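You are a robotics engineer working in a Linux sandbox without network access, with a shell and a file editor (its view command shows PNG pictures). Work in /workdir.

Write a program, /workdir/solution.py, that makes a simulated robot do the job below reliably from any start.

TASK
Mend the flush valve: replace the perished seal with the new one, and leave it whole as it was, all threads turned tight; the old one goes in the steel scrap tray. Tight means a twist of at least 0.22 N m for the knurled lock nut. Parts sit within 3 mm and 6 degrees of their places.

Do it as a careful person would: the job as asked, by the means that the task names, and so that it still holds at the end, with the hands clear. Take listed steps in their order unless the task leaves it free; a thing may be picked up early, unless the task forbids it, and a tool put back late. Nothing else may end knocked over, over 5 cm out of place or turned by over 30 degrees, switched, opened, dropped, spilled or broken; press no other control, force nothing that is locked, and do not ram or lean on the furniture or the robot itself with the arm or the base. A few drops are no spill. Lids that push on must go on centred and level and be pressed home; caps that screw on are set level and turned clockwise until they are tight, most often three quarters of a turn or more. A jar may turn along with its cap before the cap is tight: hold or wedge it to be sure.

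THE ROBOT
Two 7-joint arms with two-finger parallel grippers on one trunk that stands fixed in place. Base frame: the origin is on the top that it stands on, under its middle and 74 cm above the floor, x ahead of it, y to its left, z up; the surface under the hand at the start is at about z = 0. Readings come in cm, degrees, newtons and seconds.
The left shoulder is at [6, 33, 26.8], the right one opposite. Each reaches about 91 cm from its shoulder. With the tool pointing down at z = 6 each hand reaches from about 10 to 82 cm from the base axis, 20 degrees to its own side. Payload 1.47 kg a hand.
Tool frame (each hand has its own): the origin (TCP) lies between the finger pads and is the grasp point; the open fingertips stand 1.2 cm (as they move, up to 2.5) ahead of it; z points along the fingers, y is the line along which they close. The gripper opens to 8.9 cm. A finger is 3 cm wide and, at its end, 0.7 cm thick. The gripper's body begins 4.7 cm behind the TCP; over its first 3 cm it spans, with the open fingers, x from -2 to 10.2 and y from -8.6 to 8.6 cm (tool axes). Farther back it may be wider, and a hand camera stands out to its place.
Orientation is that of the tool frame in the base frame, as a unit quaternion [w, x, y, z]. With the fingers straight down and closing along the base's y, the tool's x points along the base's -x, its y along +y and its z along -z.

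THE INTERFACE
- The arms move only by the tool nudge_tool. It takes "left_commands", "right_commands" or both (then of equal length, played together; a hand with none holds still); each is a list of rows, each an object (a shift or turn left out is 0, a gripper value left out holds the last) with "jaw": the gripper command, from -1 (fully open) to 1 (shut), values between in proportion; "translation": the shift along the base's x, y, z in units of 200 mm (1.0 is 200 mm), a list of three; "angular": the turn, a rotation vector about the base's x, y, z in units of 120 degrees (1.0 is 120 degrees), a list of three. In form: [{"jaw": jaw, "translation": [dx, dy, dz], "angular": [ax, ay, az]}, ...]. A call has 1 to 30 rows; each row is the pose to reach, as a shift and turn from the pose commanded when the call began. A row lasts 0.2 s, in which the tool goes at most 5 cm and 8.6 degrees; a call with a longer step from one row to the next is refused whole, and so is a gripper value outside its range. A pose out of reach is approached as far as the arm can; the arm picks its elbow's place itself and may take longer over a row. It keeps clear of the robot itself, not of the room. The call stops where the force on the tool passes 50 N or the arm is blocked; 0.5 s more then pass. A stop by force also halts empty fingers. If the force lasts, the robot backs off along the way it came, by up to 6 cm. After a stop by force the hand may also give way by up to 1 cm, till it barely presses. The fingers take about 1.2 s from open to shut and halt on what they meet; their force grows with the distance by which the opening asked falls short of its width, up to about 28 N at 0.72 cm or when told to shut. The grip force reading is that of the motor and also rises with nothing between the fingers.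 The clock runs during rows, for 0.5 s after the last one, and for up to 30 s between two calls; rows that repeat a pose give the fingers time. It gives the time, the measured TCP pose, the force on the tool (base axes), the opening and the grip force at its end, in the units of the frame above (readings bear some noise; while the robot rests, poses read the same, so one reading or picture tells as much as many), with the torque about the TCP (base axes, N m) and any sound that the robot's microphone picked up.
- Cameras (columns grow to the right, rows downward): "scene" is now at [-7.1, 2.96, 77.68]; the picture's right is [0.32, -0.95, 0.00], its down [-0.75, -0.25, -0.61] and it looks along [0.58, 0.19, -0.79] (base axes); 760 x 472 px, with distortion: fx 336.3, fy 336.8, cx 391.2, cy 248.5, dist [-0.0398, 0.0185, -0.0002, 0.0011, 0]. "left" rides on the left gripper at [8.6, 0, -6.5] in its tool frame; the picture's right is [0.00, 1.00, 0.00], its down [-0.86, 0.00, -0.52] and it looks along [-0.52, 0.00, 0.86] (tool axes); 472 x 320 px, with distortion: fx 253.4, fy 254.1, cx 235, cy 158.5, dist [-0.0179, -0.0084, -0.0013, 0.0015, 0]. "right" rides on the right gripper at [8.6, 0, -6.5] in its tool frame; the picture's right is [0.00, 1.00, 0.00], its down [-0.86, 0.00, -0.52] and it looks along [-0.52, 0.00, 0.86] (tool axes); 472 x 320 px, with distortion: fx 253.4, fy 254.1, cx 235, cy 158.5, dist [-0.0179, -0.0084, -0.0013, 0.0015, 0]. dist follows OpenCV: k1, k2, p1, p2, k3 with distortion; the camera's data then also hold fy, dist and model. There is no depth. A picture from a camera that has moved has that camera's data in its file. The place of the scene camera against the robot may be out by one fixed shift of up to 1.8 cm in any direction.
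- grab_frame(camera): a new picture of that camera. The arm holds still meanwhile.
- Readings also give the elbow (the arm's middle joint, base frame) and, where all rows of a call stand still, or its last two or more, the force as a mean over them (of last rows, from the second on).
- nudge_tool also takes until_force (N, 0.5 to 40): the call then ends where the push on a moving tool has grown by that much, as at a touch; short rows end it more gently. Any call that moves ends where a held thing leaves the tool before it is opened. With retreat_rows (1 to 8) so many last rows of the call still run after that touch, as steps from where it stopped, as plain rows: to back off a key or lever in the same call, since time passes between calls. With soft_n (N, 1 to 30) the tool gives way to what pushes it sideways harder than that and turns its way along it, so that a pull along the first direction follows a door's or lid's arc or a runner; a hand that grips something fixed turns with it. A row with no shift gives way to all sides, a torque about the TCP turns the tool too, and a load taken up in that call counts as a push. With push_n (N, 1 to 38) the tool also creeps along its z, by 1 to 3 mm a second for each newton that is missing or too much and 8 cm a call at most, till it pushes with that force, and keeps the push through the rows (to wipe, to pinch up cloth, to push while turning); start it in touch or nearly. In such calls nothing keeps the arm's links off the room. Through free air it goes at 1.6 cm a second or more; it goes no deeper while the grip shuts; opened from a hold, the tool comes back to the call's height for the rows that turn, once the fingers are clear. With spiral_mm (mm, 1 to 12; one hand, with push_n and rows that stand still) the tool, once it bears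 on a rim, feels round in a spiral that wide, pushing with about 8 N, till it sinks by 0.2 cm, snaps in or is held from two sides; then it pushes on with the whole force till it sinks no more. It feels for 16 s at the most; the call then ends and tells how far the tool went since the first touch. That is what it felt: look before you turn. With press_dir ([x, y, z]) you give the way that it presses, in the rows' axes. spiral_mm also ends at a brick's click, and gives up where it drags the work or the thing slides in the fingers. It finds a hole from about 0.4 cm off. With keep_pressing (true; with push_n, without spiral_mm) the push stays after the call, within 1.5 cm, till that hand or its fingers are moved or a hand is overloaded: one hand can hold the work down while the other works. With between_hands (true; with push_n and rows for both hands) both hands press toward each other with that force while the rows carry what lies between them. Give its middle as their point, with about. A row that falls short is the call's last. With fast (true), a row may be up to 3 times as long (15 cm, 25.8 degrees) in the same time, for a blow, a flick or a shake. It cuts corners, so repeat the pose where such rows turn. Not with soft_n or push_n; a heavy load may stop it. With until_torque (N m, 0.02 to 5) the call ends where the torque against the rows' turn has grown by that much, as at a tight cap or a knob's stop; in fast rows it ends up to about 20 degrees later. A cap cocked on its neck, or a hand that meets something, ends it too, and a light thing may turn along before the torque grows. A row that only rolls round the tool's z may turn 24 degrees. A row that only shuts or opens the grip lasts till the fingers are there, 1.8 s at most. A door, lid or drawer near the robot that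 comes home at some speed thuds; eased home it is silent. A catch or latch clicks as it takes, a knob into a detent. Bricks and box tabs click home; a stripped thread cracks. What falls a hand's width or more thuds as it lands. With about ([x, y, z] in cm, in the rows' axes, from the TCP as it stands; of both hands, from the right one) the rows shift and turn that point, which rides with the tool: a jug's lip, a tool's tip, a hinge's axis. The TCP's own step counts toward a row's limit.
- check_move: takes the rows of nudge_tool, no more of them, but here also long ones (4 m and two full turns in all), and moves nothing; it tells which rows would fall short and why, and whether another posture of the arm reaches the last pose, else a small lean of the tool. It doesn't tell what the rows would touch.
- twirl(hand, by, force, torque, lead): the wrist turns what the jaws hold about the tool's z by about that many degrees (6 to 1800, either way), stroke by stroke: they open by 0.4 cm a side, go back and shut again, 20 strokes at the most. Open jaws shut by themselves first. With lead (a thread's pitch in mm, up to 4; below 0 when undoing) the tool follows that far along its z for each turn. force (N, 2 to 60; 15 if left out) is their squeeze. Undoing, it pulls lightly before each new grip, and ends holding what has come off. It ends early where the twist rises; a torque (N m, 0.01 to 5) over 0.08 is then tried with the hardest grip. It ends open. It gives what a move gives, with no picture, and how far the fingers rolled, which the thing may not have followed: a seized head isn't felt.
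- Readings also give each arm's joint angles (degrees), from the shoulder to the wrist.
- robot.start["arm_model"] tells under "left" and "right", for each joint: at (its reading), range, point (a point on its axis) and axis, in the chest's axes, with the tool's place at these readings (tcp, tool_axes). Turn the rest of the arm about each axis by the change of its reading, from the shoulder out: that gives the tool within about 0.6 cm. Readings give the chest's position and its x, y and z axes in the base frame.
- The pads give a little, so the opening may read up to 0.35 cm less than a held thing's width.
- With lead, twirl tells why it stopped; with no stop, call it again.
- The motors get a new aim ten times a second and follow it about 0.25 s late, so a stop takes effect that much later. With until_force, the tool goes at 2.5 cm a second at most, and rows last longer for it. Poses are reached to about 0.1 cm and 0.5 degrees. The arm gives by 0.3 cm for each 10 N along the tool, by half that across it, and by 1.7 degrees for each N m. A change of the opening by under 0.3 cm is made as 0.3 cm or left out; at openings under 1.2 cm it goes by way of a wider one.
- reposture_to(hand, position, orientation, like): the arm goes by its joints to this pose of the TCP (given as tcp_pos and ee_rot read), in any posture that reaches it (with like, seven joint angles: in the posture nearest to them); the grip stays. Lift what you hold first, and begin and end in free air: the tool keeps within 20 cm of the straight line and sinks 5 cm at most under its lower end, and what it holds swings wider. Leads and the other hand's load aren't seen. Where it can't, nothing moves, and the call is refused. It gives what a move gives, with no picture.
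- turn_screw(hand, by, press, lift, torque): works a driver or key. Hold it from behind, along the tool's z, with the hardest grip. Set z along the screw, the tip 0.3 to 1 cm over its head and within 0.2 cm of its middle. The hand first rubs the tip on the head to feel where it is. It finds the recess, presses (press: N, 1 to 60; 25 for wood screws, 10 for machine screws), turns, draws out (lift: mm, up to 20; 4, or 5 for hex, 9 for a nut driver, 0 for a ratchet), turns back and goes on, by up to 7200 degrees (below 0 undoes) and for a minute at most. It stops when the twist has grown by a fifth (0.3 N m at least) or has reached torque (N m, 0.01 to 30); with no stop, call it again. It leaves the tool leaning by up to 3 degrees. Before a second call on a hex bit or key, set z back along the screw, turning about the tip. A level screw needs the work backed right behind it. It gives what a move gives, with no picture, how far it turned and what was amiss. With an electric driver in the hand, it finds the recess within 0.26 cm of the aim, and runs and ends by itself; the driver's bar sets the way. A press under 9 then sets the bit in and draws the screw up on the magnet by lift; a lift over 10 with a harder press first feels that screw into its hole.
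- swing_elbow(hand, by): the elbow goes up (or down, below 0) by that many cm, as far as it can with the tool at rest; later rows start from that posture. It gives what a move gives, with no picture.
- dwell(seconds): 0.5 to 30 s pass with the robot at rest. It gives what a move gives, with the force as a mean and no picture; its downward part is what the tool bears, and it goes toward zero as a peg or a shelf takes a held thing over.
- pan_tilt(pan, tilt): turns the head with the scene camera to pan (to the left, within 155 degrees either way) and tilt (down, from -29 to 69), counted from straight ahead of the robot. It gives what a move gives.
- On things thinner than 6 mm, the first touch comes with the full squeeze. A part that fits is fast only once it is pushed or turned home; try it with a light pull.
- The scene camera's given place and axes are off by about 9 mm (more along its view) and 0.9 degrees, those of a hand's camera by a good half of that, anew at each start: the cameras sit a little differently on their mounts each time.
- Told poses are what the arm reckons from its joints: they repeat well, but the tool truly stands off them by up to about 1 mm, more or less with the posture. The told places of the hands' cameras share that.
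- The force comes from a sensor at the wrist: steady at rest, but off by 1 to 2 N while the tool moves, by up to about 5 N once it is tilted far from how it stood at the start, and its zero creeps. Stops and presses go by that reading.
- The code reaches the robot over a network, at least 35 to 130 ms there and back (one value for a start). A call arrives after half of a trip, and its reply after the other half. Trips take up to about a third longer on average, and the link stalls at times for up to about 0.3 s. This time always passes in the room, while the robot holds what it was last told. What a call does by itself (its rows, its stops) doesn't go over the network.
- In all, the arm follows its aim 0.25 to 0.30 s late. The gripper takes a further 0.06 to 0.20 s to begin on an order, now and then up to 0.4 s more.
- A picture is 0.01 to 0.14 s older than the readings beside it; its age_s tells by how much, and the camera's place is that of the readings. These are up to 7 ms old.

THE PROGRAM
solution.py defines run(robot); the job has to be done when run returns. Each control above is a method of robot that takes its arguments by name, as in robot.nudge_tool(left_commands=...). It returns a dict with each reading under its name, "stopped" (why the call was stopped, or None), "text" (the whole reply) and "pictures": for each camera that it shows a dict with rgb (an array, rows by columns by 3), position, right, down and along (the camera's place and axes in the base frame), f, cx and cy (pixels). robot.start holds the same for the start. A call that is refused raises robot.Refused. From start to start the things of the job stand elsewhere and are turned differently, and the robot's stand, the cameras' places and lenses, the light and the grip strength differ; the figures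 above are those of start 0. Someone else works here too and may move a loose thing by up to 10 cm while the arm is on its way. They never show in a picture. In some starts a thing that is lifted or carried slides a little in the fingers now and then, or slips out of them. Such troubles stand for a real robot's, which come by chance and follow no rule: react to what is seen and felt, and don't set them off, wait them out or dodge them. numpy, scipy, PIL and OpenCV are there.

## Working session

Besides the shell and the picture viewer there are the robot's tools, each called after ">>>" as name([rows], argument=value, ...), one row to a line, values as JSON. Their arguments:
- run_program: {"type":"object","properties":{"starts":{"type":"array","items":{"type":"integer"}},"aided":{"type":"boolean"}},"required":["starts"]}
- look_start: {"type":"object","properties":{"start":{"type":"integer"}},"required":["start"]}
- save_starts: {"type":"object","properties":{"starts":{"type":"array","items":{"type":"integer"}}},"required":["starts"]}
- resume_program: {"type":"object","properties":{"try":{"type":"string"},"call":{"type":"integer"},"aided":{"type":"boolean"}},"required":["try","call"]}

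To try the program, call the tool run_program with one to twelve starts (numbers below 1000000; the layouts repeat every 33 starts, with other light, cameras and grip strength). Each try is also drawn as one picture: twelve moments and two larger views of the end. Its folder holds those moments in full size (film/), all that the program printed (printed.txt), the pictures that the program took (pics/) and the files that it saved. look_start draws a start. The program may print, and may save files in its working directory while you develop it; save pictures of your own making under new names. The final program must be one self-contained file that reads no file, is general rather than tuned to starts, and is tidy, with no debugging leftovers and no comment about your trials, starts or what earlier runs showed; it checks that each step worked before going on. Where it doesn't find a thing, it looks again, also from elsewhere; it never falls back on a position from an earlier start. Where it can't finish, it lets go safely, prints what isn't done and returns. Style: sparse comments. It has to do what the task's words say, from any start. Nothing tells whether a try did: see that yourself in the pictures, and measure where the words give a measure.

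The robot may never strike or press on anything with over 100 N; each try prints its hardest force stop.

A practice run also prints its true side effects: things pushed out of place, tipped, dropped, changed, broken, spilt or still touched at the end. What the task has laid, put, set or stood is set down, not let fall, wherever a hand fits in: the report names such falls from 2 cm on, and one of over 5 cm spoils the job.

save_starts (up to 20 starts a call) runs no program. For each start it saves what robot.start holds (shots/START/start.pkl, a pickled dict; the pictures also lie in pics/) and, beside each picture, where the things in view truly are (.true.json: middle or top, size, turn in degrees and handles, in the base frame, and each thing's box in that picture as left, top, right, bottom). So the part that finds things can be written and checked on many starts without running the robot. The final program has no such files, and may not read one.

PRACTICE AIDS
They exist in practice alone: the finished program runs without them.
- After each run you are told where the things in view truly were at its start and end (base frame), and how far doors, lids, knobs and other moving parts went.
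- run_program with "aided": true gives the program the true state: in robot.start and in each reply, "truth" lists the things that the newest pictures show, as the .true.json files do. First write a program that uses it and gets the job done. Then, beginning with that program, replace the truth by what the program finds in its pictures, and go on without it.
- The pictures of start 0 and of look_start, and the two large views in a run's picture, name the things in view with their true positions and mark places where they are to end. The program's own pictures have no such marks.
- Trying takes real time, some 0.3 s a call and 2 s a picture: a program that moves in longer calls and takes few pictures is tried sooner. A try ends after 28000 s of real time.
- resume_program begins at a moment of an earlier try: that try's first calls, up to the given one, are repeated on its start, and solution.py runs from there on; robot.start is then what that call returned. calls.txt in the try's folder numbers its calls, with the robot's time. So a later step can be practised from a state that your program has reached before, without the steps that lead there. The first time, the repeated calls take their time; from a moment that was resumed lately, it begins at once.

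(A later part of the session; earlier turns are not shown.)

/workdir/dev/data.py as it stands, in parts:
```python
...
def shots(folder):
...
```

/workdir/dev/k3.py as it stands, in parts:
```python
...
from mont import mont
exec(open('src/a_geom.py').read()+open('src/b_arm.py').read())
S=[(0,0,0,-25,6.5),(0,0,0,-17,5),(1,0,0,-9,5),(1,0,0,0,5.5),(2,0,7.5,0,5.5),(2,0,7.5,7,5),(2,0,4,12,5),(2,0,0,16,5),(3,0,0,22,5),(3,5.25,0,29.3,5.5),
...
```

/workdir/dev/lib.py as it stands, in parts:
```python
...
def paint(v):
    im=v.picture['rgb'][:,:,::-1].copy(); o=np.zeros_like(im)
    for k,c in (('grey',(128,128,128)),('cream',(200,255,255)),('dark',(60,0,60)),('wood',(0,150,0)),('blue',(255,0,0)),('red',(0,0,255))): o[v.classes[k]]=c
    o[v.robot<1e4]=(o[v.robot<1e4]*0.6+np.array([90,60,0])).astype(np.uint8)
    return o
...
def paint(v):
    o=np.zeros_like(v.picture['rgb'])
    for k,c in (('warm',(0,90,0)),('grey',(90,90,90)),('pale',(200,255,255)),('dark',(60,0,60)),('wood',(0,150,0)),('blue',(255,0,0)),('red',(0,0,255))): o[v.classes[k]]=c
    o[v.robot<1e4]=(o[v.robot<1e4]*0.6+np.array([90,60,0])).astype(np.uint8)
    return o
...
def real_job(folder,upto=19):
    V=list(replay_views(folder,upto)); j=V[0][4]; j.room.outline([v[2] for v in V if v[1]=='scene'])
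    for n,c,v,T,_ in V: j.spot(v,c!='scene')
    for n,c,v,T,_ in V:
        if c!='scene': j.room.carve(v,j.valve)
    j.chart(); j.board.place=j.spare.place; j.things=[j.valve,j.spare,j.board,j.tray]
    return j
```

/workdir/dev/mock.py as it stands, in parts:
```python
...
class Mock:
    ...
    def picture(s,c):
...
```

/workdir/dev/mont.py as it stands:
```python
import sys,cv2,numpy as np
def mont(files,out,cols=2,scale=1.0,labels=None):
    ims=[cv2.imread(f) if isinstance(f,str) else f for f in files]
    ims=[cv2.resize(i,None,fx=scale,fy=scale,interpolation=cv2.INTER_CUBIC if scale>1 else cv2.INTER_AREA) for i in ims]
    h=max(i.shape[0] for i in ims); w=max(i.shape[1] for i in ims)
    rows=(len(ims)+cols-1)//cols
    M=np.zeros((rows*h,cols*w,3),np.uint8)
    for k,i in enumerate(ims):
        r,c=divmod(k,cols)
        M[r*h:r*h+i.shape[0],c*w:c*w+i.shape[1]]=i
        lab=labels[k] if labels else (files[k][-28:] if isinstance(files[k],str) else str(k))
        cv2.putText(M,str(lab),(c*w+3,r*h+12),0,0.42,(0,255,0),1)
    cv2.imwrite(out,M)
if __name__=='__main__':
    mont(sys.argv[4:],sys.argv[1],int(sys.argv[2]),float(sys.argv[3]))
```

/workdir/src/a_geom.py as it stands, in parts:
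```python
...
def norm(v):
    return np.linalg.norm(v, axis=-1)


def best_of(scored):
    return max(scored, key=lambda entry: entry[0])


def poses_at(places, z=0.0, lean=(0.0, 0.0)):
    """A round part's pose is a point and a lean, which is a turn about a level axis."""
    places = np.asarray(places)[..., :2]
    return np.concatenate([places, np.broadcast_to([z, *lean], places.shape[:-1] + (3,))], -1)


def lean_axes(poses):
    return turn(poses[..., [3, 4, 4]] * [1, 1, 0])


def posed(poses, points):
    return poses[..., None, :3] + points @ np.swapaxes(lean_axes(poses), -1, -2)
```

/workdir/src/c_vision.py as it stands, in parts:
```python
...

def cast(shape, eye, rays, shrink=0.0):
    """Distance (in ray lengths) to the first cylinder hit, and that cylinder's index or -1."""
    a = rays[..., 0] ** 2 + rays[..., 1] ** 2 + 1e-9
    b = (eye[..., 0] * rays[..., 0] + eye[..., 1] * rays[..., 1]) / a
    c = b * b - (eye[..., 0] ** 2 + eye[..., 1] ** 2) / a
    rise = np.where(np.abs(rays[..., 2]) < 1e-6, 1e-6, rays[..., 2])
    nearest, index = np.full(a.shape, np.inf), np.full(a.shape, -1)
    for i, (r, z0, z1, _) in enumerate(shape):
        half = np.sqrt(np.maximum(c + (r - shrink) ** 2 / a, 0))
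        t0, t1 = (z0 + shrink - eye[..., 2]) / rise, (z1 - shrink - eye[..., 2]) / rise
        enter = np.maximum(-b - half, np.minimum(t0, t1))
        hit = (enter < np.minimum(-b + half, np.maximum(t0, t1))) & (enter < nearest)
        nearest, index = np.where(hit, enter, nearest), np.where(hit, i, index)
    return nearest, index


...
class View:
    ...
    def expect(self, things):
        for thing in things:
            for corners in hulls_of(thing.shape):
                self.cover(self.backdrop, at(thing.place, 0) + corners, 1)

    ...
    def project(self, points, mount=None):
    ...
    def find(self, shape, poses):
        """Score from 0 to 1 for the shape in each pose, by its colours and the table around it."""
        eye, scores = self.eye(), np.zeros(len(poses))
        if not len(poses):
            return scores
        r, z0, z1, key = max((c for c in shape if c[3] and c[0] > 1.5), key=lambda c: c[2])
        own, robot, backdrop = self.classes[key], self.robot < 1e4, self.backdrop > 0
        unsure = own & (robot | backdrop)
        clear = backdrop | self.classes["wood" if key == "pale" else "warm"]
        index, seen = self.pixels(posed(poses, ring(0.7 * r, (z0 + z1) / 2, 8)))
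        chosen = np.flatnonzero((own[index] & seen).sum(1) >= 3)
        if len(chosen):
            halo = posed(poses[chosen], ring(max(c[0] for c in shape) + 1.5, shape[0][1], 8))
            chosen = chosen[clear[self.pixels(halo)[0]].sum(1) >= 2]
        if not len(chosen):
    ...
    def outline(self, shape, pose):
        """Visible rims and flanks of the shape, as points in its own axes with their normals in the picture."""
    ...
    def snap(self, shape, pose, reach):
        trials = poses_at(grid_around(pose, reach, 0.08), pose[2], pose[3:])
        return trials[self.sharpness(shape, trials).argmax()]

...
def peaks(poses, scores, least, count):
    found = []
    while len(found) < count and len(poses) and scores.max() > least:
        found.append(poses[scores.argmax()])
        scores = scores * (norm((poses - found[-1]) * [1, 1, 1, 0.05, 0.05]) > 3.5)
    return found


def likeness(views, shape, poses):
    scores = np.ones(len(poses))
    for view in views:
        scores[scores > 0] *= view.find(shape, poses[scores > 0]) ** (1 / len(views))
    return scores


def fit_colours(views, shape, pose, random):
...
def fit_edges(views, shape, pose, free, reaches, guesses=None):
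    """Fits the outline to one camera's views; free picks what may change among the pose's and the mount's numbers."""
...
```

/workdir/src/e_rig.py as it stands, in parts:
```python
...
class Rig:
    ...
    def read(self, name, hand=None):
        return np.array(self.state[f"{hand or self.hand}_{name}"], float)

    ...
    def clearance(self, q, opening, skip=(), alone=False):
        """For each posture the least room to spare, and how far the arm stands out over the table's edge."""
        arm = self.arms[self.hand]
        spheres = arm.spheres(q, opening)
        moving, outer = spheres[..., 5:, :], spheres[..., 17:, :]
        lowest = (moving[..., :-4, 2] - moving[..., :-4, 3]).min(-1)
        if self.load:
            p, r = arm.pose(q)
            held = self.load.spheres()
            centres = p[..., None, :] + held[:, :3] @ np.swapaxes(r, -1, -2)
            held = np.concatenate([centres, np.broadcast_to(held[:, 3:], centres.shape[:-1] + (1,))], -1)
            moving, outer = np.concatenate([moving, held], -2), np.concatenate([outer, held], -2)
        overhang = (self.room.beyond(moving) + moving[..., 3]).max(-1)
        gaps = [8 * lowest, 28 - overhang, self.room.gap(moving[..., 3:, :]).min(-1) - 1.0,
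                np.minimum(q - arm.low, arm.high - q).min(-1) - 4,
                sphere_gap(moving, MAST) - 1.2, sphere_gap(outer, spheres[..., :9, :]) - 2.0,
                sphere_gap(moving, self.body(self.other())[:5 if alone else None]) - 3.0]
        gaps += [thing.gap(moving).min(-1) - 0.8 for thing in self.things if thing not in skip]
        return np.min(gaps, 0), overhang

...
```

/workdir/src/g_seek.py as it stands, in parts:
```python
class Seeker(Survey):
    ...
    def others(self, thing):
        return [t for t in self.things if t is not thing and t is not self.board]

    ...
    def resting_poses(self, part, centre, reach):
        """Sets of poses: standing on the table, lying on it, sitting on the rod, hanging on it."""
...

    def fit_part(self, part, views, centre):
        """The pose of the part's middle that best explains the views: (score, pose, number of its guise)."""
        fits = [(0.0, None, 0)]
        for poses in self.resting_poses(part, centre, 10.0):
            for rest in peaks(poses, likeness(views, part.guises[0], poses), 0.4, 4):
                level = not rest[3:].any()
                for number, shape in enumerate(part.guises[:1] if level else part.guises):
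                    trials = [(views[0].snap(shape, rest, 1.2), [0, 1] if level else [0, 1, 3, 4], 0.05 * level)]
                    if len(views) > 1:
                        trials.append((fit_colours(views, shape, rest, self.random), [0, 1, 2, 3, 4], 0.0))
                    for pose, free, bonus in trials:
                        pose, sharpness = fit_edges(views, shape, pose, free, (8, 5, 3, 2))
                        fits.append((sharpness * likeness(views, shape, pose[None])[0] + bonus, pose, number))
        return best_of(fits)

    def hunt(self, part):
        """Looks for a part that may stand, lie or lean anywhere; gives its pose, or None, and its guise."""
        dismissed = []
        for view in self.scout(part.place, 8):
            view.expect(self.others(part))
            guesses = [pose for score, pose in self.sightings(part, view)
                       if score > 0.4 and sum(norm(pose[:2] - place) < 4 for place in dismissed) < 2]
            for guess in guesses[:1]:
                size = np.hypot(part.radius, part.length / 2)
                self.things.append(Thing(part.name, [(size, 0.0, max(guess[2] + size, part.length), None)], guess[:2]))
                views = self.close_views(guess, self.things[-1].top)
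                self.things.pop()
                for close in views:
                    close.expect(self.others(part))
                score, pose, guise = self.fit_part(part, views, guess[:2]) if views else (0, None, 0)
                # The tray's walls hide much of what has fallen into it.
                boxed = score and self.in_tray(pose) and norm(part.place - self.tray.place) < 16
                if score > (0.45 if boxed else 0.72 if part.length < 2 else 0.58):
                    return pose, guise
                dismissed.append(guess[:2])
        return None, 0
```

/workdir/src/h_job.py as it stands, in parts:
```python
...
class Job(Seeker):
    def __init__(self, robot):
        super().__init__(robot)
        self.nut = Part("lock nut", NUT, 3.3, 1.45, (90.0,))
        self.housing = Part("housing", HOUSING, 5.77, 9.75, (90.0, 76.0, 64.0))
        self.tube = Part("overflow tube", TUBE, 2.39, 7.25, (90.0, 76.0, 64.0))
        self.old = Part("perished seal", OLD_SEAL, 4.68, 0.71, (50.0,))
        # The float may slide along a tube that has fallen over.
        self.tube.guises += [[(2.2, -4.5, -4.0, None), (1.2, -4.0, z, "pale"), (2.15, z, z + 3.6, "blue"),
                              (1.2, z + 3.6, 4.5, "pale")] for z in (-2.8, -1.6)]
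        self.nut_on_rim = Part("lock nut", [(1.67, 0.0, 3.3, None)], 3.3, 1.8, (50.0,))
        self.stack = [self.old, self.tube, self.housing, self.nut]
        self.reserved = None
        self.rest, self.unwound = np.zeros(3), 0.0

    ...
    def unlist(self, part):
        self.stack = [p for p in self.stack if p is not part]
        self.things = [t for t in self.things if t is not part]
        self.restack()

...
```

```bash
cd /workdir && python3 dev/events.py runs/029_start{14,22,23,24,28,30,31} runs/025_* 2>&1 | cut -c1-210; sleep 240; cat /tmp/m2.out | cut -c1-220
```

```text
== runs/029_start14
  121 t=196.8 discard.let_go MOVED old [79.3 11.3  1.8] -> [79.2 11.3  0.7] tilt 0 (last seen 120) hand [79.14 11.98  3.22]
== runs/029_start22
  122 t=212.4 discard.let_go MOVED old [86.9 12.4  1.8] -> [86.8 12.4  0.7] tilt 0 (last seen 121) hand [86.15 12.64  3.17]
== runs/029_start23
  86 t=142.9 set_aside.touch_down.go_to_height.move SLID nut held 12.1s by [-0.18 -0.21 -0.09] tilt 0 w=3.37
  130 t=222.1 discard.let_go MOVED old [78.8 10.5  1.7] -> [78.6 10.5  0.7] tilt 0 (last seen 129) hand [78.54 11.41  3.11]
== runs/029_start24
  121 t=210.1 discard.let_go MOVED old [81.7  7.5  1.8] -> [81.7  7.6  0.7] tilt 0 (last seen 120) hand [81.28  8.31  3.18]
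== runs/029_start28
  122 t=203.6 discard.let_go MOVED old [81.1 13.5  1.8] -> [81.  13.6  0.7] tilt 0 (last seen 121) hand [80.25 13.1   3.27]
== runs/029_start30
  104 t=170.6 take.lift.go_to_height.move LOST tube held 1.7s w=0.0 p=[56.55 11.21 25.26] now (array([56.7, 11.3,  8.2]), 136.0, 0)
  121 t=199.7 take.lift.go_to_height.move LOST tube held 1.7s w=0.0 p=[56.57 11.25 25.33] now (array([56.7, 11.3,  8.2]), 136.0, 0)
  161 t=270.1 discard.let_go MOVED old [85.7 15.   1.8] -> [85.7 15.   0.7] tilt 0 (last seen 160) hand [85.13 15.42  3.27]
== runs/029_start31
  127 t=206.7 discard.let_go MOVED old [81.6 27.2  1.8] -> [81.6 27.1  0.7] tilt 0 (last seen 126) hand [81.25 26.53  3.16]
== runs/025_start1
== runs/025_start10
  118 t=190.8 discard.let_go MOVED old [78.4 31.8  1.8] -> [78.3 31.8  0.7] tilt 0 (last seen 117) hand [77.67 32.45  3.19]
== runs/025_start11
== runs/025_start12
  126 t=212.4 discard.let_go MOVED old [84.5 10.4  1.7] -> [84.3 10.4  0.7] tilt 0 (last seen 125) hand [83.82 10.97  3.28]
== runs/025_start15
  158 t=235.7 discard.let_go MOVED old [13.3 10.6  1.8] -> [13.4 10.6  0.7] tilt 0 (last seen 157) hand [13.91 10.07  3.23]
== runs/025_start16
  120 t=202.2 discard.let_go MOVED old [84.3 30.1  1.8] -> [84.2 30.1  0.7] tilt 0 (last seen 119) hand [83.73 30.59  3.28]
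  151 t=252.6 refit.thread_on.move SLID tube held 5.0s by [0.01 0.09 0.59] tilt 0 w=2.32
  167 t=278.8 take.lift.go_to_height.move SLID hous held 2.4s by [ 0.13 -0.02  0.84] tilt 1 w=5.72
  188 t=310.2 screw_on.stand_over.enter.travel MOVED nut [34.6  8.8 18.7] -> [43.7 10.9  0.8] tilt 180 (last seen 187) hand [45.6  17.9  21.51]
== runs/025_start3
  159 t=244.1 discard.let_go MOVED old [ 28.1 -14.9   1.8] -> [ 28.1 -14.9   0.7] tilt 0 (last seen 158) hand [ 28.65 -14.42   3.17]
== runs/025_start4
  168 t=261.7 discard.let_go MOVED old [11.1 11.5  1.8] -> [11.1 11.5  0.7] tilt 0 (last seen 167) hand [11.77 11.41  3.21]
== runs/025_start5
  117 t=200.9 discard.let_go MOVED old [83.3 27.8  1.8] -> [83.2 27.8  0.7] tilt 0 (last seen 116) hand [82.57 28.37  3.23]
== runs/025_start6
  119 t=197.3 discard.let_go MOVED old [78.5  6.5  1.8] -> [78.5  6.5  0.7] tilt 0 (last seen 118) hand [78.32  7.21  3.17]
== runs/025_start8
  157 t=247.7 discard.let_go MOVED old [82.6 27.5  1.8] -> [82.5 27.5  0.7] tilt 0 (last seen 156) hand [81.85 27.99  3.02]
== runs/025_start9
  114 t=195.9 discard.let_go MOVED old [85.7 27.6  1.8] -> [85.7 27.6  0.7] tilt 0 (last seen 113) hand [85.14 28.17  3.24]
0 OK l calls 254 sim 374.1 real 27 {'table': (0.1, 98), 'edge': (-4.4, 8)}
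1 OK l calls 325 sim 454.2 real 29 {'table': (0.1, 139), 'box0': (1.0, 134), 'edge': (1.3, 268)}
2 OK l calls 248 sim 374.4 real 23 {'table': (0.1, 99)}
3 OK l calls 346 sim 478.5 real 35 {'table': (0.1, 143), 'box0': (-1.2, 274)}
4 OK r calls 337 sim 464.0 real 37 {'table': (0.1, 141)}
5 OK l calls 257 sim 374.9 real 24 {'table': (0.1, 99)}
6 OK l calls 260 sim 376.9 real 23 {'table': (0.1, 100)}
```

```bash
cd /workdir && sleep 200; cat /tmp/m2.out | cut -c1-200 | tail -n +8; grep -n "fit_part\|close_views.look\|TRUE.*tube\|slanted" runs/028_start16/log.txt | tail -n +14 | cut -c1-200 | head -40; ls runs/028_start16/pics | tail -30 | paste - - - - - -
```

```text
7 OK r Trying again: the lock nut isn't tight | Stopped: the lock nut isn't tight | Not done: screw the lock nut on tight | calls 5442 sim 5485.6 real 353 {'mast': (1.2, 177), 'table': (0.1, 182)}
8 OK l calls 323 sim 438.0 real 34 {'table': (0.1, 129), 'box0': (1.5, 239), 'edge': (-0.7, 1)}
9 OK l calls 249 sim 377.1 real 25 {'table': (0.1, 99)}
10 OK l calls 249 sim 372.8 real 23 {'table': (0.1, 102), 'box0': (2.1, 48)}
11 OK l calls 261 sim 389.4 real 24 {'table': (0.1, 99), 'box0': (2.0, 2), 'edge': (-2.3, 1)}
12 OK l calls 271 sim 400.4 real 25 {'table': (0.1, 110)}
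13 OK r calls 392 sim 515.5 real 38 {'table': (0.1, 167), 'box0': (0.6, 16)}
14 OK l calls 253 sim 377.4 real 26 {'table': (0.1, 100), 'edge': (0.5, 1)}
15 OK r calls 333 sim 457.6 real 34 {'table': (0.1, 133), 'edge': (1.5, 154)}
16 OK l calls 261 sim 382.2 real 25 {'table': (0.1, 101), 'box0': (2.3, 2)}
17 OK r calls 324 sim 459.3 real 33 {'mast': (1.3, 13), 'table': (0.1, 138)}
18 OK r calls 362 sim 492.1 real 40 {'mast': (2.1, 111), 'table': (0.1, 152), 'box0': (1.8, 171)}
19 OK r calls 337 sim 465.1 real 34 {'table': (0.1, 141), 'box0': (2.3, 2), 'edge': (1.3, 208)}
20 OK r calls 321 sim 452.0 real 36 {'table': (0.1, 132), 'box0': (2.0, 1), 'edge': (1.6, 136)}
216:139 t=243.7 recover.hunt.close_views.look left
217:    * fit_part (0.75, [67.74, 27.04, 1.99, 43.49, -89.24], 0)
218:    * slanted_grasps [(15, 26, 177), (19, 26, 164), (27, 26, 177), (28, -154, 29)]
225:      TRUE tube[68.6, 27.4, 2.0]/110.0/tilt92
228:      TRUE tube[68.6, 27.4, 2.0]/109.0/tilt92
234:152 t=273.7 recover.hunt.close_views.look left
236:154 t=276.4 recover.hunt.close_views.look left
237:    * fit_part (0.73, [68.9, 27.62, 1.79, -41.64, 85.57], 2)
238:    * slanted_grasps []
245:160 t=290.5 recover.hunt.close_views.look left
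247:162 t=294.0 recover.hunt.close_views.look left
248:    * fit_part (0.66, [68.4, 27.29, 2.2, 37.62, -80.23], 1)
249:    * slanted_grasps [(11, -155, 26), (15, 25, 167), (15, 25, 179), (17, 25, 154)]
256:      TRUE tube[68.7, 27.4, 2.0]/110.0/tilt92
264:175 t=319.8 recover.hunt.close_views.look left
266:177 t=322.5 recover.hunt.close_views.look left
267:    * fit_part (0.67, [68.69, 27.37, 2.19, -53.6, 92.52], 2)
268:    * slanted_grasps []
275:183 t=339.7 recover.hunt.close_views.look left
277:185 t=343.2 recover.hunt.close_views.look left
278:    * fit_part (0.7, [68.39, 27.24, 2.2, 37.94, -80.16], 1)
279:    * slanted_grasps [(11, 25, 167), (11, 25, 179), (14, 25, 154), (14, -155, 26)]
169_left.json	169_left.png	171_left.json	171_left.png	173_left.json	173_left.png
186_left.json	186_left.png	188_left.json	188_left.png	190_left.json	190_left.png
195_left.json	195_left.png	197_left.json	197_left.png	199_left.json	199_left.png
211_left.json	211_left.png	214_left.json	214_left.png	216_left.json	216_left.png
221_left.json	221_left.png	223_left.json	223_left.png	225_left.json	225_left.png
```

```bash
cd /workdir && cat dev/lib.py dev/ev5.py dev/m3.py
```

```text
import pickle,json,sys,glob,os,time
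sys.path.insert(0,'/workdir/dev')
from mont import mont
exec(''.join(open(f).read() for f in sorted(glob.glob('/workdir/src/[a-z]_*.py'))))
np.set_printoptions(precision=2,suppress=True,linewidth=200)
STARTS=[s for s in range(33) if s!=26]
def load(st): return pickle.load(open(f'/workdir/shots/{st}/start.pkl','rb'))
def truth(st):
    T={}
    for c in ('scene','left','right'):
        for t in json.load(open(f'/workdir/shots/{st}/pics/000_{c}.true.json'))['things']: T.setdefault(t['name'],t)
    return T
def paint(v):
    im=v.picture['rgb'][:,:,::-1].copy(); o=np.zeros_like(im)
    for k,c in (('grey',(128,128,128)),('cream',(200,255,255)),('dark',(60,0,60)),('wood',(0,150,0)),('blue',(255,0,0)),('red',(0,0,255))): o[v.classes[k]]=c
    o[v.robot<1e4]=(o[v.robot<1e4]*0.6+np.array([90,60,0])).astype(np.uint8)
    return o
def start_view(s,c):
    K={h:Kinematics(s,h) for h in HANDS}
    sp=[MAST]+[K[h].spheres(s[h+'_joint angles'],s[h+'_opening'])[:(len(LINKS) if h==c else None)] for h in HANDS]
    hulls=[s[c+'_tcp_pos']+f@from_quat(s[c+'_ee_rot']).T for f in finger_hulls(s[c+'_opening'])] if c!='scene' else []
    return View(s['pictures'][c],Palette(),np.zeros(6),np.vstack(sp),hulls)
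def room_img(j,name=None,k=4):
    r=j.room; im=np.zeros(r.wood.shape+(3,),np.uint8); inside=r.beyond(r.cells)<0
    im[inside]=(70,70,70); im[r.empty[...,0]]=(0,140,0); im[r.known&~r.empty[...,0]]=(140,140,0)
    H=(r.distance<0).sum(-1); h=H>0; im[h]=np.stack([0*H,r.looked*120,100+8*H],-1)[h]
    im=cv2.resize(im,None,fx=k,fy=k,interpolation=cv2.INTER_NEAREST)
    px=lambda p:(int((p[1]-r.cells[0,0,1])/r.CELL*k+k/2),int((p[0]-r.cells[0,0,0])/r.CELL*k+k/2))
    for t in set(j.things)|set(j.score):
        if t.place is not None: cv2.circle(im,px(t.place),int(t.radius/r.CELL*k),(255,255,255),1)
    for h in HANDS:
        for s in j.body(h): cv2.circle(im,px(s),int(s[3]/r.CELL*k),(255,120,120),1)
    im=im[::-1,::-1].copy()
    if name: cv2.imwrite(name,im)
    return im
def why(self,keys,azimuths,opening,skip=(),alone=False):
    arm, azimuths = self.arms[self.hand], np.asarray(azimuths, float)
    keys = np.array([[*point, behind, pitch] for point, behind, _, pitch in keys]); steps = [keys[0]]
    for a, b in zip(keys, keys[1:]):
        count = int(np.ceil(max(norm(b[:4] - a[:4]) / 4.5, abs(b[4] - a[4]) / 12, 1))); steps += list(np.linspace(a, b, count + 1)[1:])
    index, q = self.reach(steps[0][:3] - steps[0][3] * heading(azimuths), hand_axes(azimuths, steps[0][4]))
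    azimuths, postures, good = azimuths[index], [q], np.ones(len(q), bool)
    for step in steps[1:]:
        q, reached = arm.solve(q, step[:3] - step[3] * heading(azimuths), hand_axes(azimuths, step[4]), 6)
        good &= reached & (np.abs(q - postures[-1]).max(1) < 35) & (q[:, 3] > 25); postures.append(q)
    q=np.stack(postures,1); sp=arm.spheres(q,opening); mv=sp[...,5:,:]
    G={'low':8*(mv[...,:-4,2]-mv[...,:-4,3]).min(-1),'over':28-(self.room.beyond(mv)+mv[...,3]).max(-1),'room':self.room.gap(mv[...,3:,:]).min(-1)-1,
       'lim':np.minimum(q-arm.low,arm.high-q).min(-1)-4,'mast':sphere_gap(mv,MAST)-1.2,'self':sphere_gap(sp[...,17:,:],sp[...,:9,:])-.8,'other':sphere_gap(mv,self.body(self.other())[:5 if alone else None])-3}
    for t in self.things:
        if t not in skip: G[t.name]=t.gap(mv).min(-1)-.8
    for i in np.argsort(azimuths,kind='stable'):
        print(azimuths[i],good[i],q[i,0].round(),q[i,q.shape[1]*2//3].round(),{k:round(float(v[i].min()),1) for k,v in G.items() if v[i].min()<2})
def replay_views(folder,upto=999):
    "yields (call number, camera, View, truth dict) for a logged run"
    s,rec=pickle.load(open(folder+'/replay.pkl','rb'))
    class R: start=s
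    j=Job(R); T={}
    for n,r in enumerate([s]+[r[2] for r in rec[:upto]]):
        if not isinstance(r,dict): continue
        j.state.update(r)
        for t in r.get('truth') or []: T[t['name']]=t
        for c,p in (r.get('pictures') or {}).items(): yield n,c,j.view(c,p),dict(T),j
def paint(v):
    o=np.zeros_like(v.picture['rgb'])
    for k,c in (('warm',(0,90,0)),('grey',(90,90,90)),('pale',(200,255,255)),('dark',(60,0,60)),('wood',(0,150,0)),('blue',(255,0,0)),('red',(0,0,255))): o[v.classes[k]]=c
    o[v.robot<1e4]=(o[v.robot<1e4]*0.6+np.array([90,60,0])).astype(np.uint8)
    return o
def crop(v,point,half=30,k=4,both=True):
    u=v.project(np.array(point,float)); f=lambda im:cv2.resize(cv2.getRectSubPix(np.ascontiguousarray(im),(2*half,2*half),(float(round(u[0])),float(round(u[1])))),None,fx=k,fy=k,interpolation=cv2.INTER_NEAREST)
    return np.vstack([f(v.picture['rgb'][:,:,::-1]),f(paint(v))]) if both else f(v.picture['rgb'][:,:,::-1])
def real_job(folder,upto=19):
    V=list(replay_views(folder,upto)); j=V[0][4]; j.room.outline([v[2] for v in V if v[1]=='scene'])
    for n,c,v,T,_ in V: j.spot(v,c!='scene')
    for n,c,v,T,_ in V:
        if c!='scene': j.room.carve(v,j.valve)
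    j.chart(); j.board.place=j.spare.place; j.things=[j.valve,j.spare,j.board,j.tray]
    return j
exec(open('/workdir/dev/data.py').read())
def draw(im,v,shape,pose,col,k=1):
    if pose is None: return
    for u in v.project(posed(pose,v.outline(shape,pose)[0])): cv2.circle(im,(int(u[0]*k),int(u[1]*k)),1,col,-1)
tiles=[]
for f in sorted(glob.glob('runs/026_*')):
    S=[s for s in shots(f) if s['name']=='look']; j=real_job(f); j.mounts=S[0]['job'].mounts
    order=[('nut',j.nut),('hous',j.housing)]; groups=[[]]
    for s in S:
        if s['cam']=='scene': groups.append([])
        else: groups[-1].append(s)
    for (k,part),G in zip(order,groups):
        if not G: continue
        j.unlist(part); T=G[-1]['T']; true=T[k][0]; j.valve.place=T['base'][0][:2]; views=[g['view'] for g in G]
        for v in views: v.expect(j.others(part))
        if k=='hous':
            score,pose,g=j.fit_part(part,views,true[:2]+[.7,-.4]); print(f,score,pose,true)
            for v in views:
                im=v.picture['rgb'][:,:,::-1].copy(); m=(v.robot<1e4)|(v.backdrop>0); im[m]=im[m]*0.7+np.array([70,30,0]); draw(im,v,part.guises[0],pose,(0,0,255)); tiles.append(im)
        j.things.append(Thing(k,[(1.7,0,2,None)],true[:2]))
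tiles+=[tiles[0]*0]*(-len(tiles)%4)
cv2.imwrite('/tmp/false.png',np.vstack([np.hstack(tiles[i:i+4]) for i in range(0,len(tiles),4)])[:1280])
"""how often can a fallen part be taken and stood up (planning only)"""
import os; os.environ['OMP_NUM_THREADS']=os.environ['OPENBLAS_NUM_THREADS']='1'
exec(open('/workdir/dev/mock.py').read())
import multiprocessing as mp
def plan(j,part,poses):
    options=[o for pose in poses for o in j.slanted_grasps(part,pose,0.)]
    for _,way,point,grasp in sorted(options,key=lambda o:o[0])[:10]:
        part.pitch,part.hold,part.behind=grasp; j.load=part; spots=j.set_down_ways(part,1); j.load=None
        if spots and j.route(way.postures[0]) is not None:
            keep=j.state[j.hand+'_joint angles']; j.state[j.hand+'_joint angles']=way.postures[0]; j.load=part
            ok=any(j.route(w.postures[0]) is not None for w in j.set_down_ways(part,8)); j.load=None; j.state[j.hand+'_joint angles']=keep
            return '%d'%grasp[0] if ok else 'R'
    return 'S' if options else 'G'
def one(st):
    m=Mock(st,*layout(st)); j=Job(m); j.prepare(); j.go_to_height(30.); rng=np.random.default_rng(st); out=f'{st}:'
    for name,part in [x for x in (('rim',j.nut),('flat',j.nut),('hous',j.housing),('tube',j.tube),('seal',j.old)) if x[0] in os.environ.get('K','rim flat hous tube seal')]:
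        j.unlist(part); out+=f' {name}'; t0=time.time()
        places=j.open_places(part,j.valve.place,22,1.); size=np.hypot(part.radius,part.length/2)*.7
        for t in j.things: places=places[norm(places-t.place)>t.radius+size]
        for t in j.footings(): places=places[norm(places-t[:2])>t[3]+size]
        places=places[j.room.gap(np.c_[places,np.full(len(places),1.),np.full(len(places),size)])>0]; places=places[j.room.beyond(places)<-2]
        for k in range(6):
            part.place=p=places[rng.choice(len(places),p=(w:=np.exp(-norm(places-j.valve.place)/7))/w.sum())]
            pose=poses_at(p,part.length/2) if name in('seal','flat') else poses_at(p,part.radius,90*heading(rng.uniform(0,360))[:2])
            out+=' '+('ok' if name in('seal','flat') and (setattr(part,'shape',standing(part.seated)) or j.choose_grasp(part,part)) else plan(j,part,[pose]+[pose*[1,1,1,-1,-1]]*(name=='rim')))
        out+=f' ({time.time()-t0:.0f}s)'
    w=j.nut_on_rim; w.place=next(j.free_spots(j.nut)).place; out+=' flip '+plan(j,w,[poses_at(w.place,.8,90*heading(a)[:2]) for a in AROUND[::2]])
    return out
if __name__=='__main__':
    with mp.Pool(2) as p:
        for r in p.imap(one,[int(a) for a in sys.argv[1:]] or STARTS): print(r,flush=True)
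```

```bash
cd /workdir && pkill -f m2.py; sed -i 's/spheres\[..., :9, :\]) - 2.0,/spheres[..., :9, :]) - 0.8,/' src/e_rig.py && cat dev/data.py && cat > dev/t1.py <<'E'
exec(open('/workdir/dev/data.py').read())
tiles=[]
for f in ('runs/028_start16','runs/028_start7'):
    S=[s for s in shots(f) if 'close_views' in s['name']]
    for s in S[:8]:
        tiles.append(s['view'].picture['rgb'][:,:,::-1])
    print(f,len(S))
tiles+=[tiles[0]*0]*(-len(tiles)%4)
cv2.imwrite('/tmp/a.png',np.vstack([np.hstack(tiles[i:i+4]) for i in range(0,len(tiles),4)])[:1280])
E
python3 dev/t1.py
```

```text
"""every hand picture of logged runs with its caller, truth, and the job state"""
exec(open('/workdir/dev/lib.py').read())
import re
SH={'new seal':'new','overflow tube':'tube','valve housing':'hous','knurled lock nut':'nut','perished seal':'old','scrap':'tray','seal board':'board','flush valve base':'base'}
HALF={'new':.25,'old':.25,'tube':4.5,'hous':6.6,'nut':.8,'base':8.05,'tray':.4,'board':1.4}
def shots(folder):
    log=open(folder+'/log.txt').read()
    names={int(l.split()[0]):[w for w in l.split()[1:4] if not w.startswith(('t=','cpu='))].__add__([''])[0] for l in log.split('\n') if re.match(r'\d+ ',l)}
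    locs={}; last=0
    for l in log.split('\n'):
        if re.match(r'\d+ ',l): last=int(l.split()[0])
        if '* locate' in l: locs[last]=eval(l.split('* locate')[1])
    m=re.search(r'\* measure_valve (.*)',log); mount=np.array(eval(m.group(1))[1]) if m else np.zeros(6)
    s,rec=pickle.load(open(folder+'/replay.pkl','rb'))
    class R: start=s
    j=Job(R); T={}; j.hand=re.search(r'\* choose_arm (\w+)',log).group(1); j.mounts[j.hand][:]=mount; views=[]
    for n,r in enumerate([s]+[r[2] for r in rec]):
        if not isinstance(r,dict): continue
        j.state.update(r)
        for t in r.get('truth') or []:
            if t['name'] in SH: T[SH[t['name']]]=t
        w=j.opening(); j.load=None
        if j.state[j.hand+'_grip_force']>15:
            for p in (j.nut,j.housing,j.tube,j.old):
                if abs(w-p.width)<.3: j.load=p
        for c,p in (r.get('pictures') or {}).items():
            v=j.view(c,p)
            if c=='scene' and n<14:
                views.append(v)
                if len(views)==4: j.room.outline(views)
            yield dict(n=n,cam=c,view=v,T={k:(np.array(t.get('centre') or t.get('top')),t.get('yaw'),t.get('tilt') or 0) for k,t in T.items()},name=names.get(n,''),loc=locs.get(n),job=j,run=folder.split('/')[-1])
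runs/028_start16 14
runs/028_start7 12
```

View /tmp/a.png

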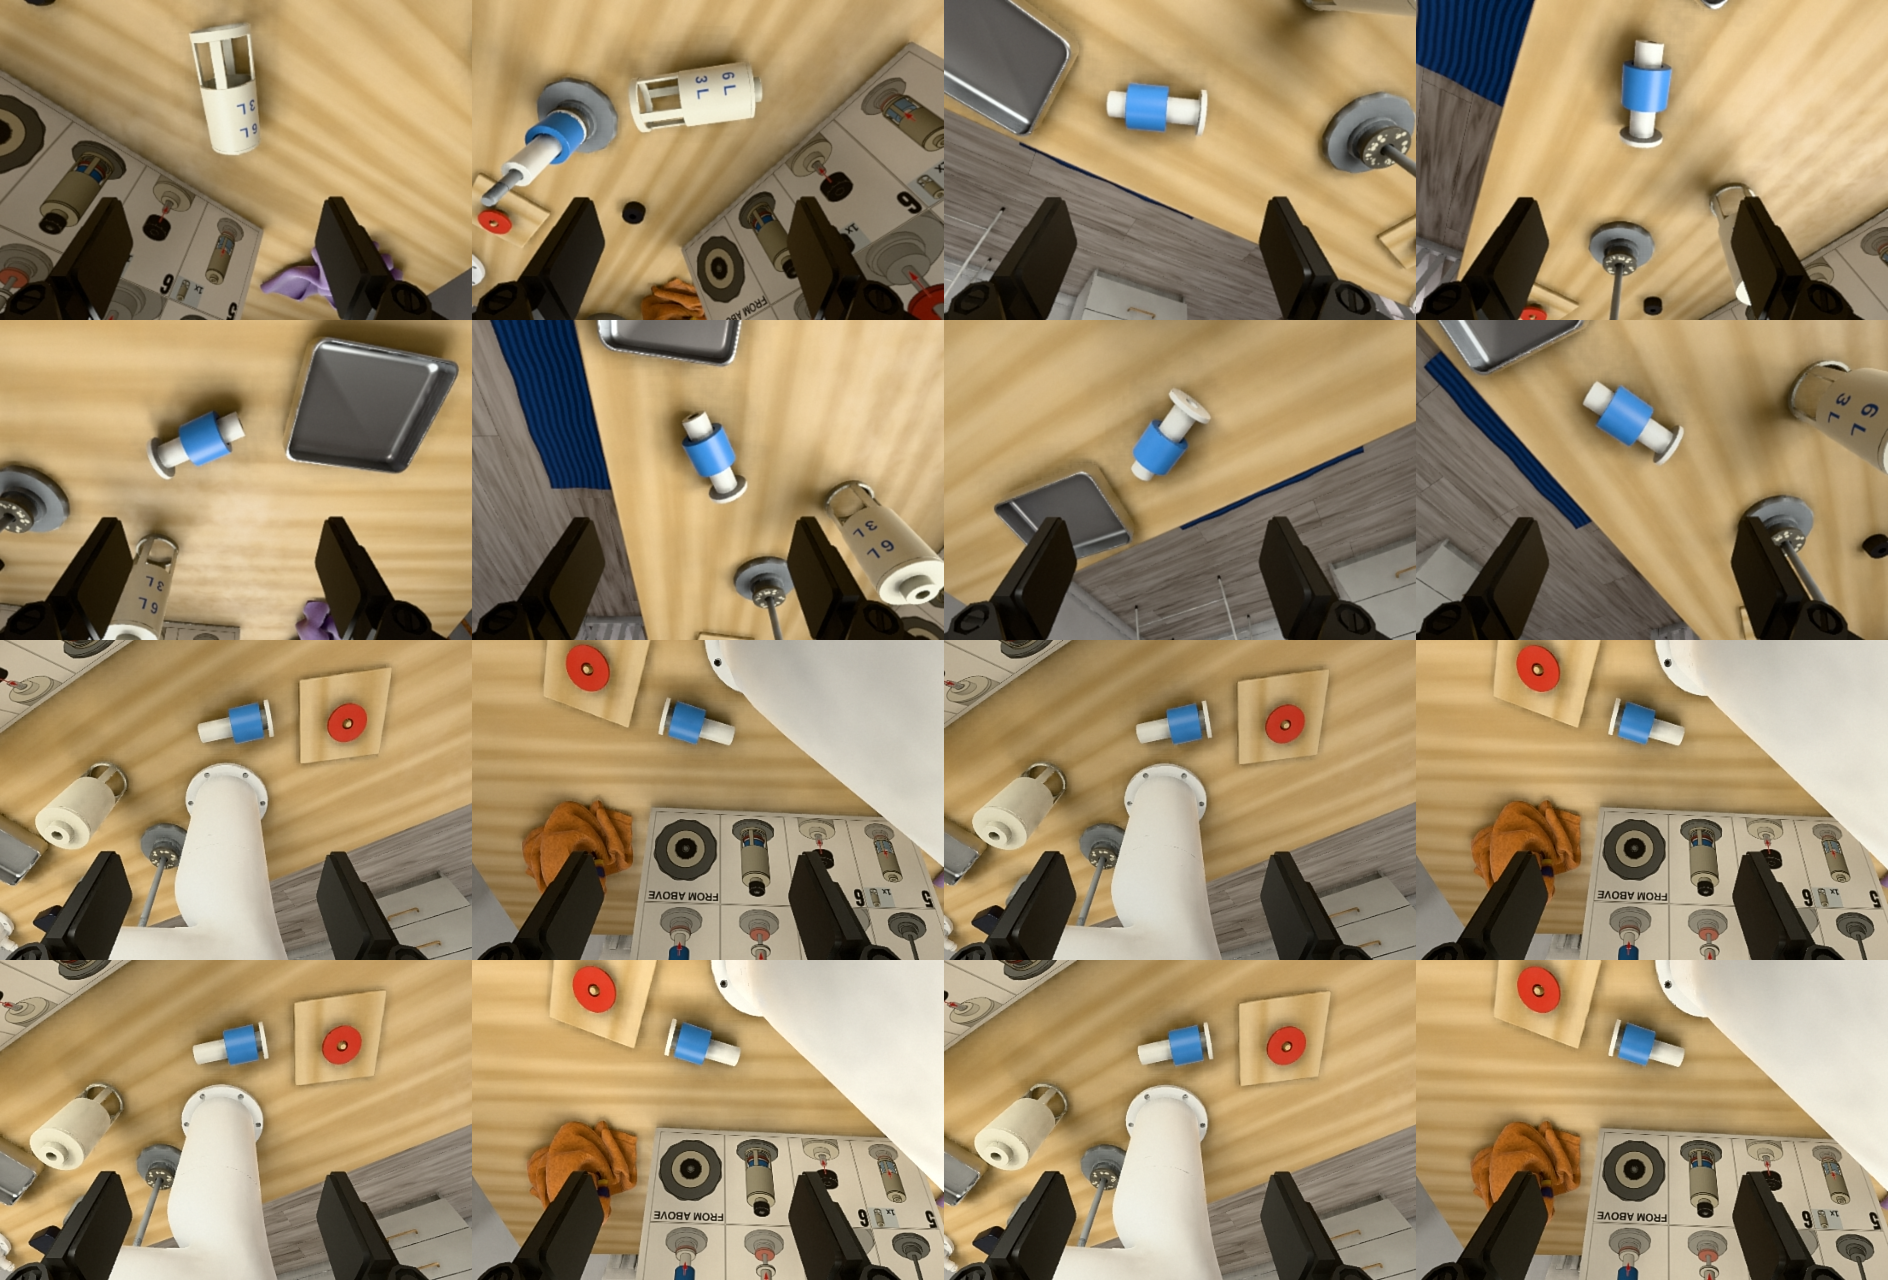

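```bash
cd /workdir && python3 - <<'E'
def sub(f,a,b):
    s=open(f).read(); assert s.count(a)==1,(f,a,s.count(a)); open(f,'w').write(s.replace(a,b))
sub('src/a_geom.py','''def posed(poses, points):''','''def end_for_end(pose):
    return poses_at(pose, pose[2], pose[3:] * (1 - 180 / norm(pose[3:])))


def posed(poses, points):''')
sub('src/c_vision.py','''def cast(shape, eye, rays, shrink=0.0):''','''def body_of(shape):
    """The coloured cylinder by which a shape is picked out."""
    return max((c for c in shape if c[3] and c[0] > 1.5), key=lambda c: c[2])


def cast(shape, eye, rays, shrink=0.0):''')
sub('src/c_vision.py','''        r, z0, z1, key = max((c for c in shape if c[3] and c[0] > 1.5), key=lambda c: c[2])
''','''        r, z0, z1, key = body_of(shape)
''')
s=open('src/g_seek.py').read()
a=s.index('    def fit_part('); b=s.index('    def hunt(')
s=s[:a]+'''    def fit_part(self, part, views, centre):
        """The pose of the part's middle that best explains the views: (score, pose, guise)."""
        fits, first = [(0.0, None, None)], part.guises[0]
        loose = [0, 1, 2, 3, 4] if len(views) > 1 else [0, 1, 3, 4]

        def try_pose(shape, pose, free, bonus=0.0):
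            pose, sharpness = fit_edges(views, shape, pose, free, (8, 5, 3, 2))
            fits.append((sharpness * likeness(views, shape, pose[None])[0] + bonus, pose, shape))

        for poses in self.resting_poses(part, centre, 10.0):
            for rest in peaks(poses, likeness(views, first, poses), 0.4, 4):
                level = not rest[3:].any()
                try_pose(first, views[0].snap(first, rest, 1.2), [0, 1] if level else [0, 1, 3, 4], 0.05 * level)
                if len(views) > 1:
                    try_pose(first, fit_colours(views, first, rest, self.random), loose)
        for attempt in range(2):
            score, pose, guise = best_of(fits)
            if score and part.length > 4 and norm(pose[3:]) > 30:
                body = pose[:3] + lean_axes(pose)[:, 2] * np.mean(body_of(guise)[1:3])
                for end, shape in itertools.product((pose, end_for_end(pose)), part.guises):
                    middle = body - lean_axes(end)[:, 2] * np.mean(body_of(shape)[1:3])
                    try_pose(shape, np.concatenate([middle, end[3:]]), loose)
        return best_of(fits)

'''+s[b:]
s=s.replace("if views else (0, None, 0)","if views else (0, None, None)").replace("        return None, 0\n","        return None, None\n")
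open('src/g_seek.py','w').write(s)
sub('src/h_job.py',"for z in (-2.8, -1.6)]","for z in np.arange(-3.3, 0.3, 0.7)]")
E
cat > dev/t1.py <<'E'
exec(open('/workdir/dev/data.py').read())
def draw(im,v,shape,pose,col,k=1):
    for u in v.project(posed(pose,v.outline(shape,pose)[0])): cv2.circle(im,(int(u[0]*k),int(u[1]*k)),0,col,-1)
tiles=[]
for f in sorted(glob.glob('runs/02[78]_start*')):
    S=[s for s in shots(f) if 'close_views' in s['name']]; groups=[]
    for s in S:
        if groups and s['n']-groups[-1][-1]['n']<=8 and len(groups[-1])<2: groups[-1].append(s)
        else: groups.append([s])
    if not groups: continue
    j=real_job(f); j.mounts=S[0]['job'].mounts; count=0
    for G in groups:
        T=G[-1]['T']; views=[g['view'] for g in G]
        for k,part in (('tube',j.tube),('hous',j.housing)):
            if T[k][2]>30 and norm(views[0].project(T[k][0])-[235,150])<120 and count<5:
                count+=1; j.unlist(part); j.valve.place=T['base'][0][:2]
                for v in views: v.expect(j.others(part))
                t0=time.time(); score,pose,g=j.fit_part(part,views,T[k][0][:2]+[.7,-.4])
                print(f,G[0]['n'],k,len(views),round(score,2),pose,T[k][0],'body',g and np.round(body_of(g)[1:3],1),'%.1fs'%(time.time()-t0))
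                if pose is not None:
                    im=views[0].picture['rgb'][:,:,::-1].copy(); draw(im,views[0],g,pose,(0,0,255)); u=views[0].project(pose[:3])
                    tiles.append(cv2.resize(cv2.getRectSubPix(im,(150,150),tuple(map(float,u.round()))),None,fx=2,fy=2,interpolation=cv2.INTER_NEAREST))
tiles+=[tiles[0]*0]*(-len(tiles)%6)
cv2.imwrite('/tmp/a.png',np.vstack([np.hstack(tiles[i:i+6]) for i in range(0,len(tiles),6)])[:1200])
E
OMP_NUM_THREADS=1 python3 dev/t1.py
```

```text
runs/028_start16 98 hous 2 0.86 [57.14  7.85  2.9  70.3  54.71] [57.2  7.9  2.9] body [-2.3  5.5] 4.0s
runs/028_start16 129 tube 2 0.9 [ 68.56  27.43   1.99 -39.72  86.1 ] [68.6 27.4  2. ] body [-1.2  2.4] 5.9s
runs/028_start16 137 tube 2 0.89 [ 68.53  27.4    1.9  -38.37  85.98] [68.6 27.4  2. ] body [-1.2  2.4] 4.8s
runs/028_start16 152 tube 2 0.68 [  69.96   28.07    1.97 -105.44  102.41] [68.6 27.4  2. ] body [-4.  -0.4] 4.6s
runs/028_start16 160 tube 2 0.91 [ 68.61  27.39   2.02 -40.21  85.44] [68.6 27.4  2. ] body [-1.2  2.4] 4.3s
runs/028_start2 115 hous 2 0.85 [63.66 26.04  2.97 -6.93 91.12] [63.7 26.   2.9] body [-2.3  5.5] 3.2s
runs/028_start2 149 tube 2 0.93 [65.33 26.38  2.2   5.02 91.21] [65.3 26.4  1.9] body [-4.  -0.4] 4.3s
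runs/028_start3 140 hous 2 0.88 [ 17.16   5.55   3.05  58.33 -69.66] [17.2  5.6  2.9] body [-2.3  5.5] 3.3s
runs/028_start3 171 tube 2 0.62 [ 14.     1.2    2.51 138.97 -23.41] [13.8  2.   2. ] body [-4.  -0.4] 5.0s
runs/028_start3 186 tube 2 0.94 [13.8   2.27  2.07 93.95  9.88] [13.9  2.3  2. ] body [-1.9  1.7] 4.3s
runs/028_start7 189 tube 2 0.9 [ 15.77 -40.2    2.09 -88.71  27.38] [ 15.8 -40.1   2. ] body [-3.3  0.3] 5.0s
runs/028_start7 226 tube 2 0.85 [ 15.76 -40.17   2.05 -88.03  27.16] [ 15.8 -40.1   2. ] body [-3.3  0.3] 4.3s
runs/028_start7 260 tube 2 0.84 [ 15.75 -40.17   2.05 -87.85  27.38] [ 15.8 -40.1   2. ] body [-3.3  0.3] 3.8s
runs/028_start7 291 tube 2 0.84 [ 15.76 -40.16   2.   -87.89  27.42] [ 15.8 -40.1   2. ] body [-3.3  0.3] 3.9s
runs/028_start7 324 tube 2 0.85 [ 15.74 -40.18   2.04 -87.93  27.33] [ 15.8 -40.1   2. ] body [-3.3  0.3] 4.4s
```

```bash
cd /workdir && python3 - <<'E'
s=open('src/g_seek.py').read()
a=s.index('        for poses in self.resting_poses(part, centre, 10.0):'); b=s.index('    def hunt(')
s=s[:a]+'''        def try_guises(pose, guise):
            if pose is not None and part.length > 4 and norm(pose[3:]) > 30:
                body = pose[:3] + lean_axes(pose)[:, 2] * np.mean(body_of(guise)[1:3])
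                for end, shape in itertools.product((pose, end_for_end(pose)), part.guises):
                    middle = body - lean_axes(end)[:, 2] * np.mean(body_of(shape)[1:3])
                    try_pose(shape, np.concatenate([middle, end[3:]]), loose)

        for poses in self.resting_poses(part, centre, 10.0):
            for rank, rest in enumerate(peaks(poses, likeness(views, first, poses), 0.4, 4)):
                level = not rest[3:].any()
                try_pose(first, views[0].snap(first, rest, 1.2), [0, 1] if level else [0, 1, 3, 4], 0.05 * level)
                if len(views) > 1:
                    try_pose(first, fit_colours(views, first, rest, self.random), loose)
                if rank == 0:
                    try_guises(rest, first)
        try_guises(*best_of(fits)[1:])
        return best_of(fits)

'''+s[b:]
open('src/g_seek.py','w').write(s)
E
OMP_NUM_THREADS=1 python3 dev/t1.py
```

```text
runs/028_start16 98 hous 2 0.86 [57.14  7.85  2.9  70.3  54.71] [57.2  7.9  2.9] body [-2.3  5.5] 4.7s
runs/028_start16 129 tube 2 0.9 [ 68.56  27.43   1.99 -39.68  86.12] [68.6 27.4  2. ] body [-1.2  2.4] 5.9s
runs/028_start16 137 tube 2 0.89 [ 68.52  27.4    1.9  -38.36  86.05] [68.6 27.4  2. ] body [-1.2  2.4] 5.7s
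runs/028_start16 152 tube 2 0.85 [ 68.68  27.44   2.03 -38.44  82.03] [68.6 27.4  2. ] body [-1.2  2.4] 6.8s
runs/028_start16 160 tube 2 0.91 [ 68.62  27.39   2.02 -40.25  85.35] [68.6 27.4  2. ] body [-1.2  2.4] 7.2s
runs/028_start2 115 hous 2 0.85 [63.66 26.04  2.97 -6.93 91.12] [63.7 26.   2.9] body [-2.3  5.5] 4.3s
runs/028_start2 149 tube 2 0.93 [65.33 26.38  2.2   5.02 91.21] [65.3 26.4  1.9] body [-4.  -0.4] 7.1s
runs/028_start3 140 hous 2 0.88 [ 17.16   5.55   3.05  58.33 -69.66] [17.2  5.6  2.9] body [-2.3  5.5] 3.8s
runs/028_start3 171 tube 2 0.62 [ 14.     1.2    2.51 138.97 -23.41] [13.8  2.   2. ] body [-4.  -0.4] 4.6s
runs/028_start3 186 tube 2 0.67 [13.8   2.31  2.11 90.97  9.17] [13.9  2.3  2. ] body [-1.2  2.4] 4.5s
runs/028_start7 189 tube 2 0.95 [ 15.78 -40.19   2.08 -88.19  27.14] [ 15.8 -40.1   2. ] body [-3.3  0.3] 4.6s
runs/028_start7 226 tube 2 0.85 [ 15.76 -40.17   2.05 -88.1   27.1 ] [ 15.8 -40.1   2. ] body [-3.3  0.3] 4.3s
runs/028_start7 260 tube 2 0.84 [ 15.75 -40.17   2.06 -87.83  27.32] [ 15.8 -40.1   2. ] body [-3.3  0.3] 4.3s
runs/028_start7 291 tube 2 0.84 [ 15.76 -40.16   2.   -87.9   27.44] [ 15.8 -40.1   2. ] body [-3.3  0.3] 4.8s
runs/028_start7 324 tube 2 0.85 [ 15.74 -40.18   2.04 -87.96  27.33] [ 15.8 -40.1   2. ] body [-3.3  0.3] 4.5s
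```

```bash
cd /workdir && cat > dev/t2.py <<'E'
exec(open('/workdir/dev/data.py').read())
f='runs/028_start3'
S=[s for s in shots(f) if 'close_views' in s['name'] and s['n']>165]
print([s['n'] for s in S])
j=real_job(f); j.mounts=S[0]['job'].mounts; part=j.tube; j.unlist(part); j.valve.place=S[0]['T']['base'][0][:2]
ims=[]
for s in S[:4]:
    v=s['view']; v.expect(j.others(part)); im=v.picture['rgb'][:,:,::-1].copy(); m=(v.robot<1e4); im[m]=im[m]*0.7+np.array([70,30,0]); ims.append(np.vstack([im,paint(v)]))
cv2.imwrite('/tmp/a.png',np.hstack(ims))
for G in (S[:2],S[2:4]):
    views=[g['view'] for g in G]; c=G[0]['T']['tube'][0]
    for poses in j.resting_poses(part,c[:2],10.):
        L=likeness(views,part.guises[0],poses)
        for rest in peaks(poses,L,0.4,4): print(rest,likeness(views,part.guises[0],rest[None]))
    print([round(float(likeness(views,g,np.array([[*c,93,10]]))[0]),2) for g in part.guises],[round(float(np.mean([v.sharpness(g,np.array([[*c,93,10]])) for v in views])),2) for g in part.guises])
E
OMP_NUM_THREADS=1 python3 dev/t2.py
```

```text
[171, 173, 186, 188]
[13.8  4.   4.5  0.   0. ] [0.54]
[13.8  0.   4.5  0.   0. ] [0.4]
[ 13.8    2.     2.2  -84.57 -30.78] [0.78]
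[13.8  0.   2.2 90.   0. ] [0.69]
[ 13.8    4.     2.2  -84.57  30.78] [0.66]
[14.8  -1.    2.2  45.   77.94] [0.51]
[0.0, 0.75, 0.83, 0.97, 0.9, 0.79, 0.0] [0.72, 0.66, 0.65, 0.79, 0.82, 0.67, 0.63]
[12.9  4.3  4.5  0.   0. ] [0.55]
[13.9  0.3  4.5  0.   0. ] [0.45]
[13.9  0.3  2.2 90.   0. ] [0.76]
[ 13.9   3.3   2.2 -90.    0. ] [0.75]
[ 13.9    5.3    2.2  -68.94 -57.85] [0.52]
[ 13.9    0.3    2.2   45.   -77.94] [0.51]
[0.74, 0.68, 0.85, 0.99, 0.83, 0.81, 0.0] [0.69, 0.66, 0.69, 0.92, 0.76, 0.69, 0.65]
```

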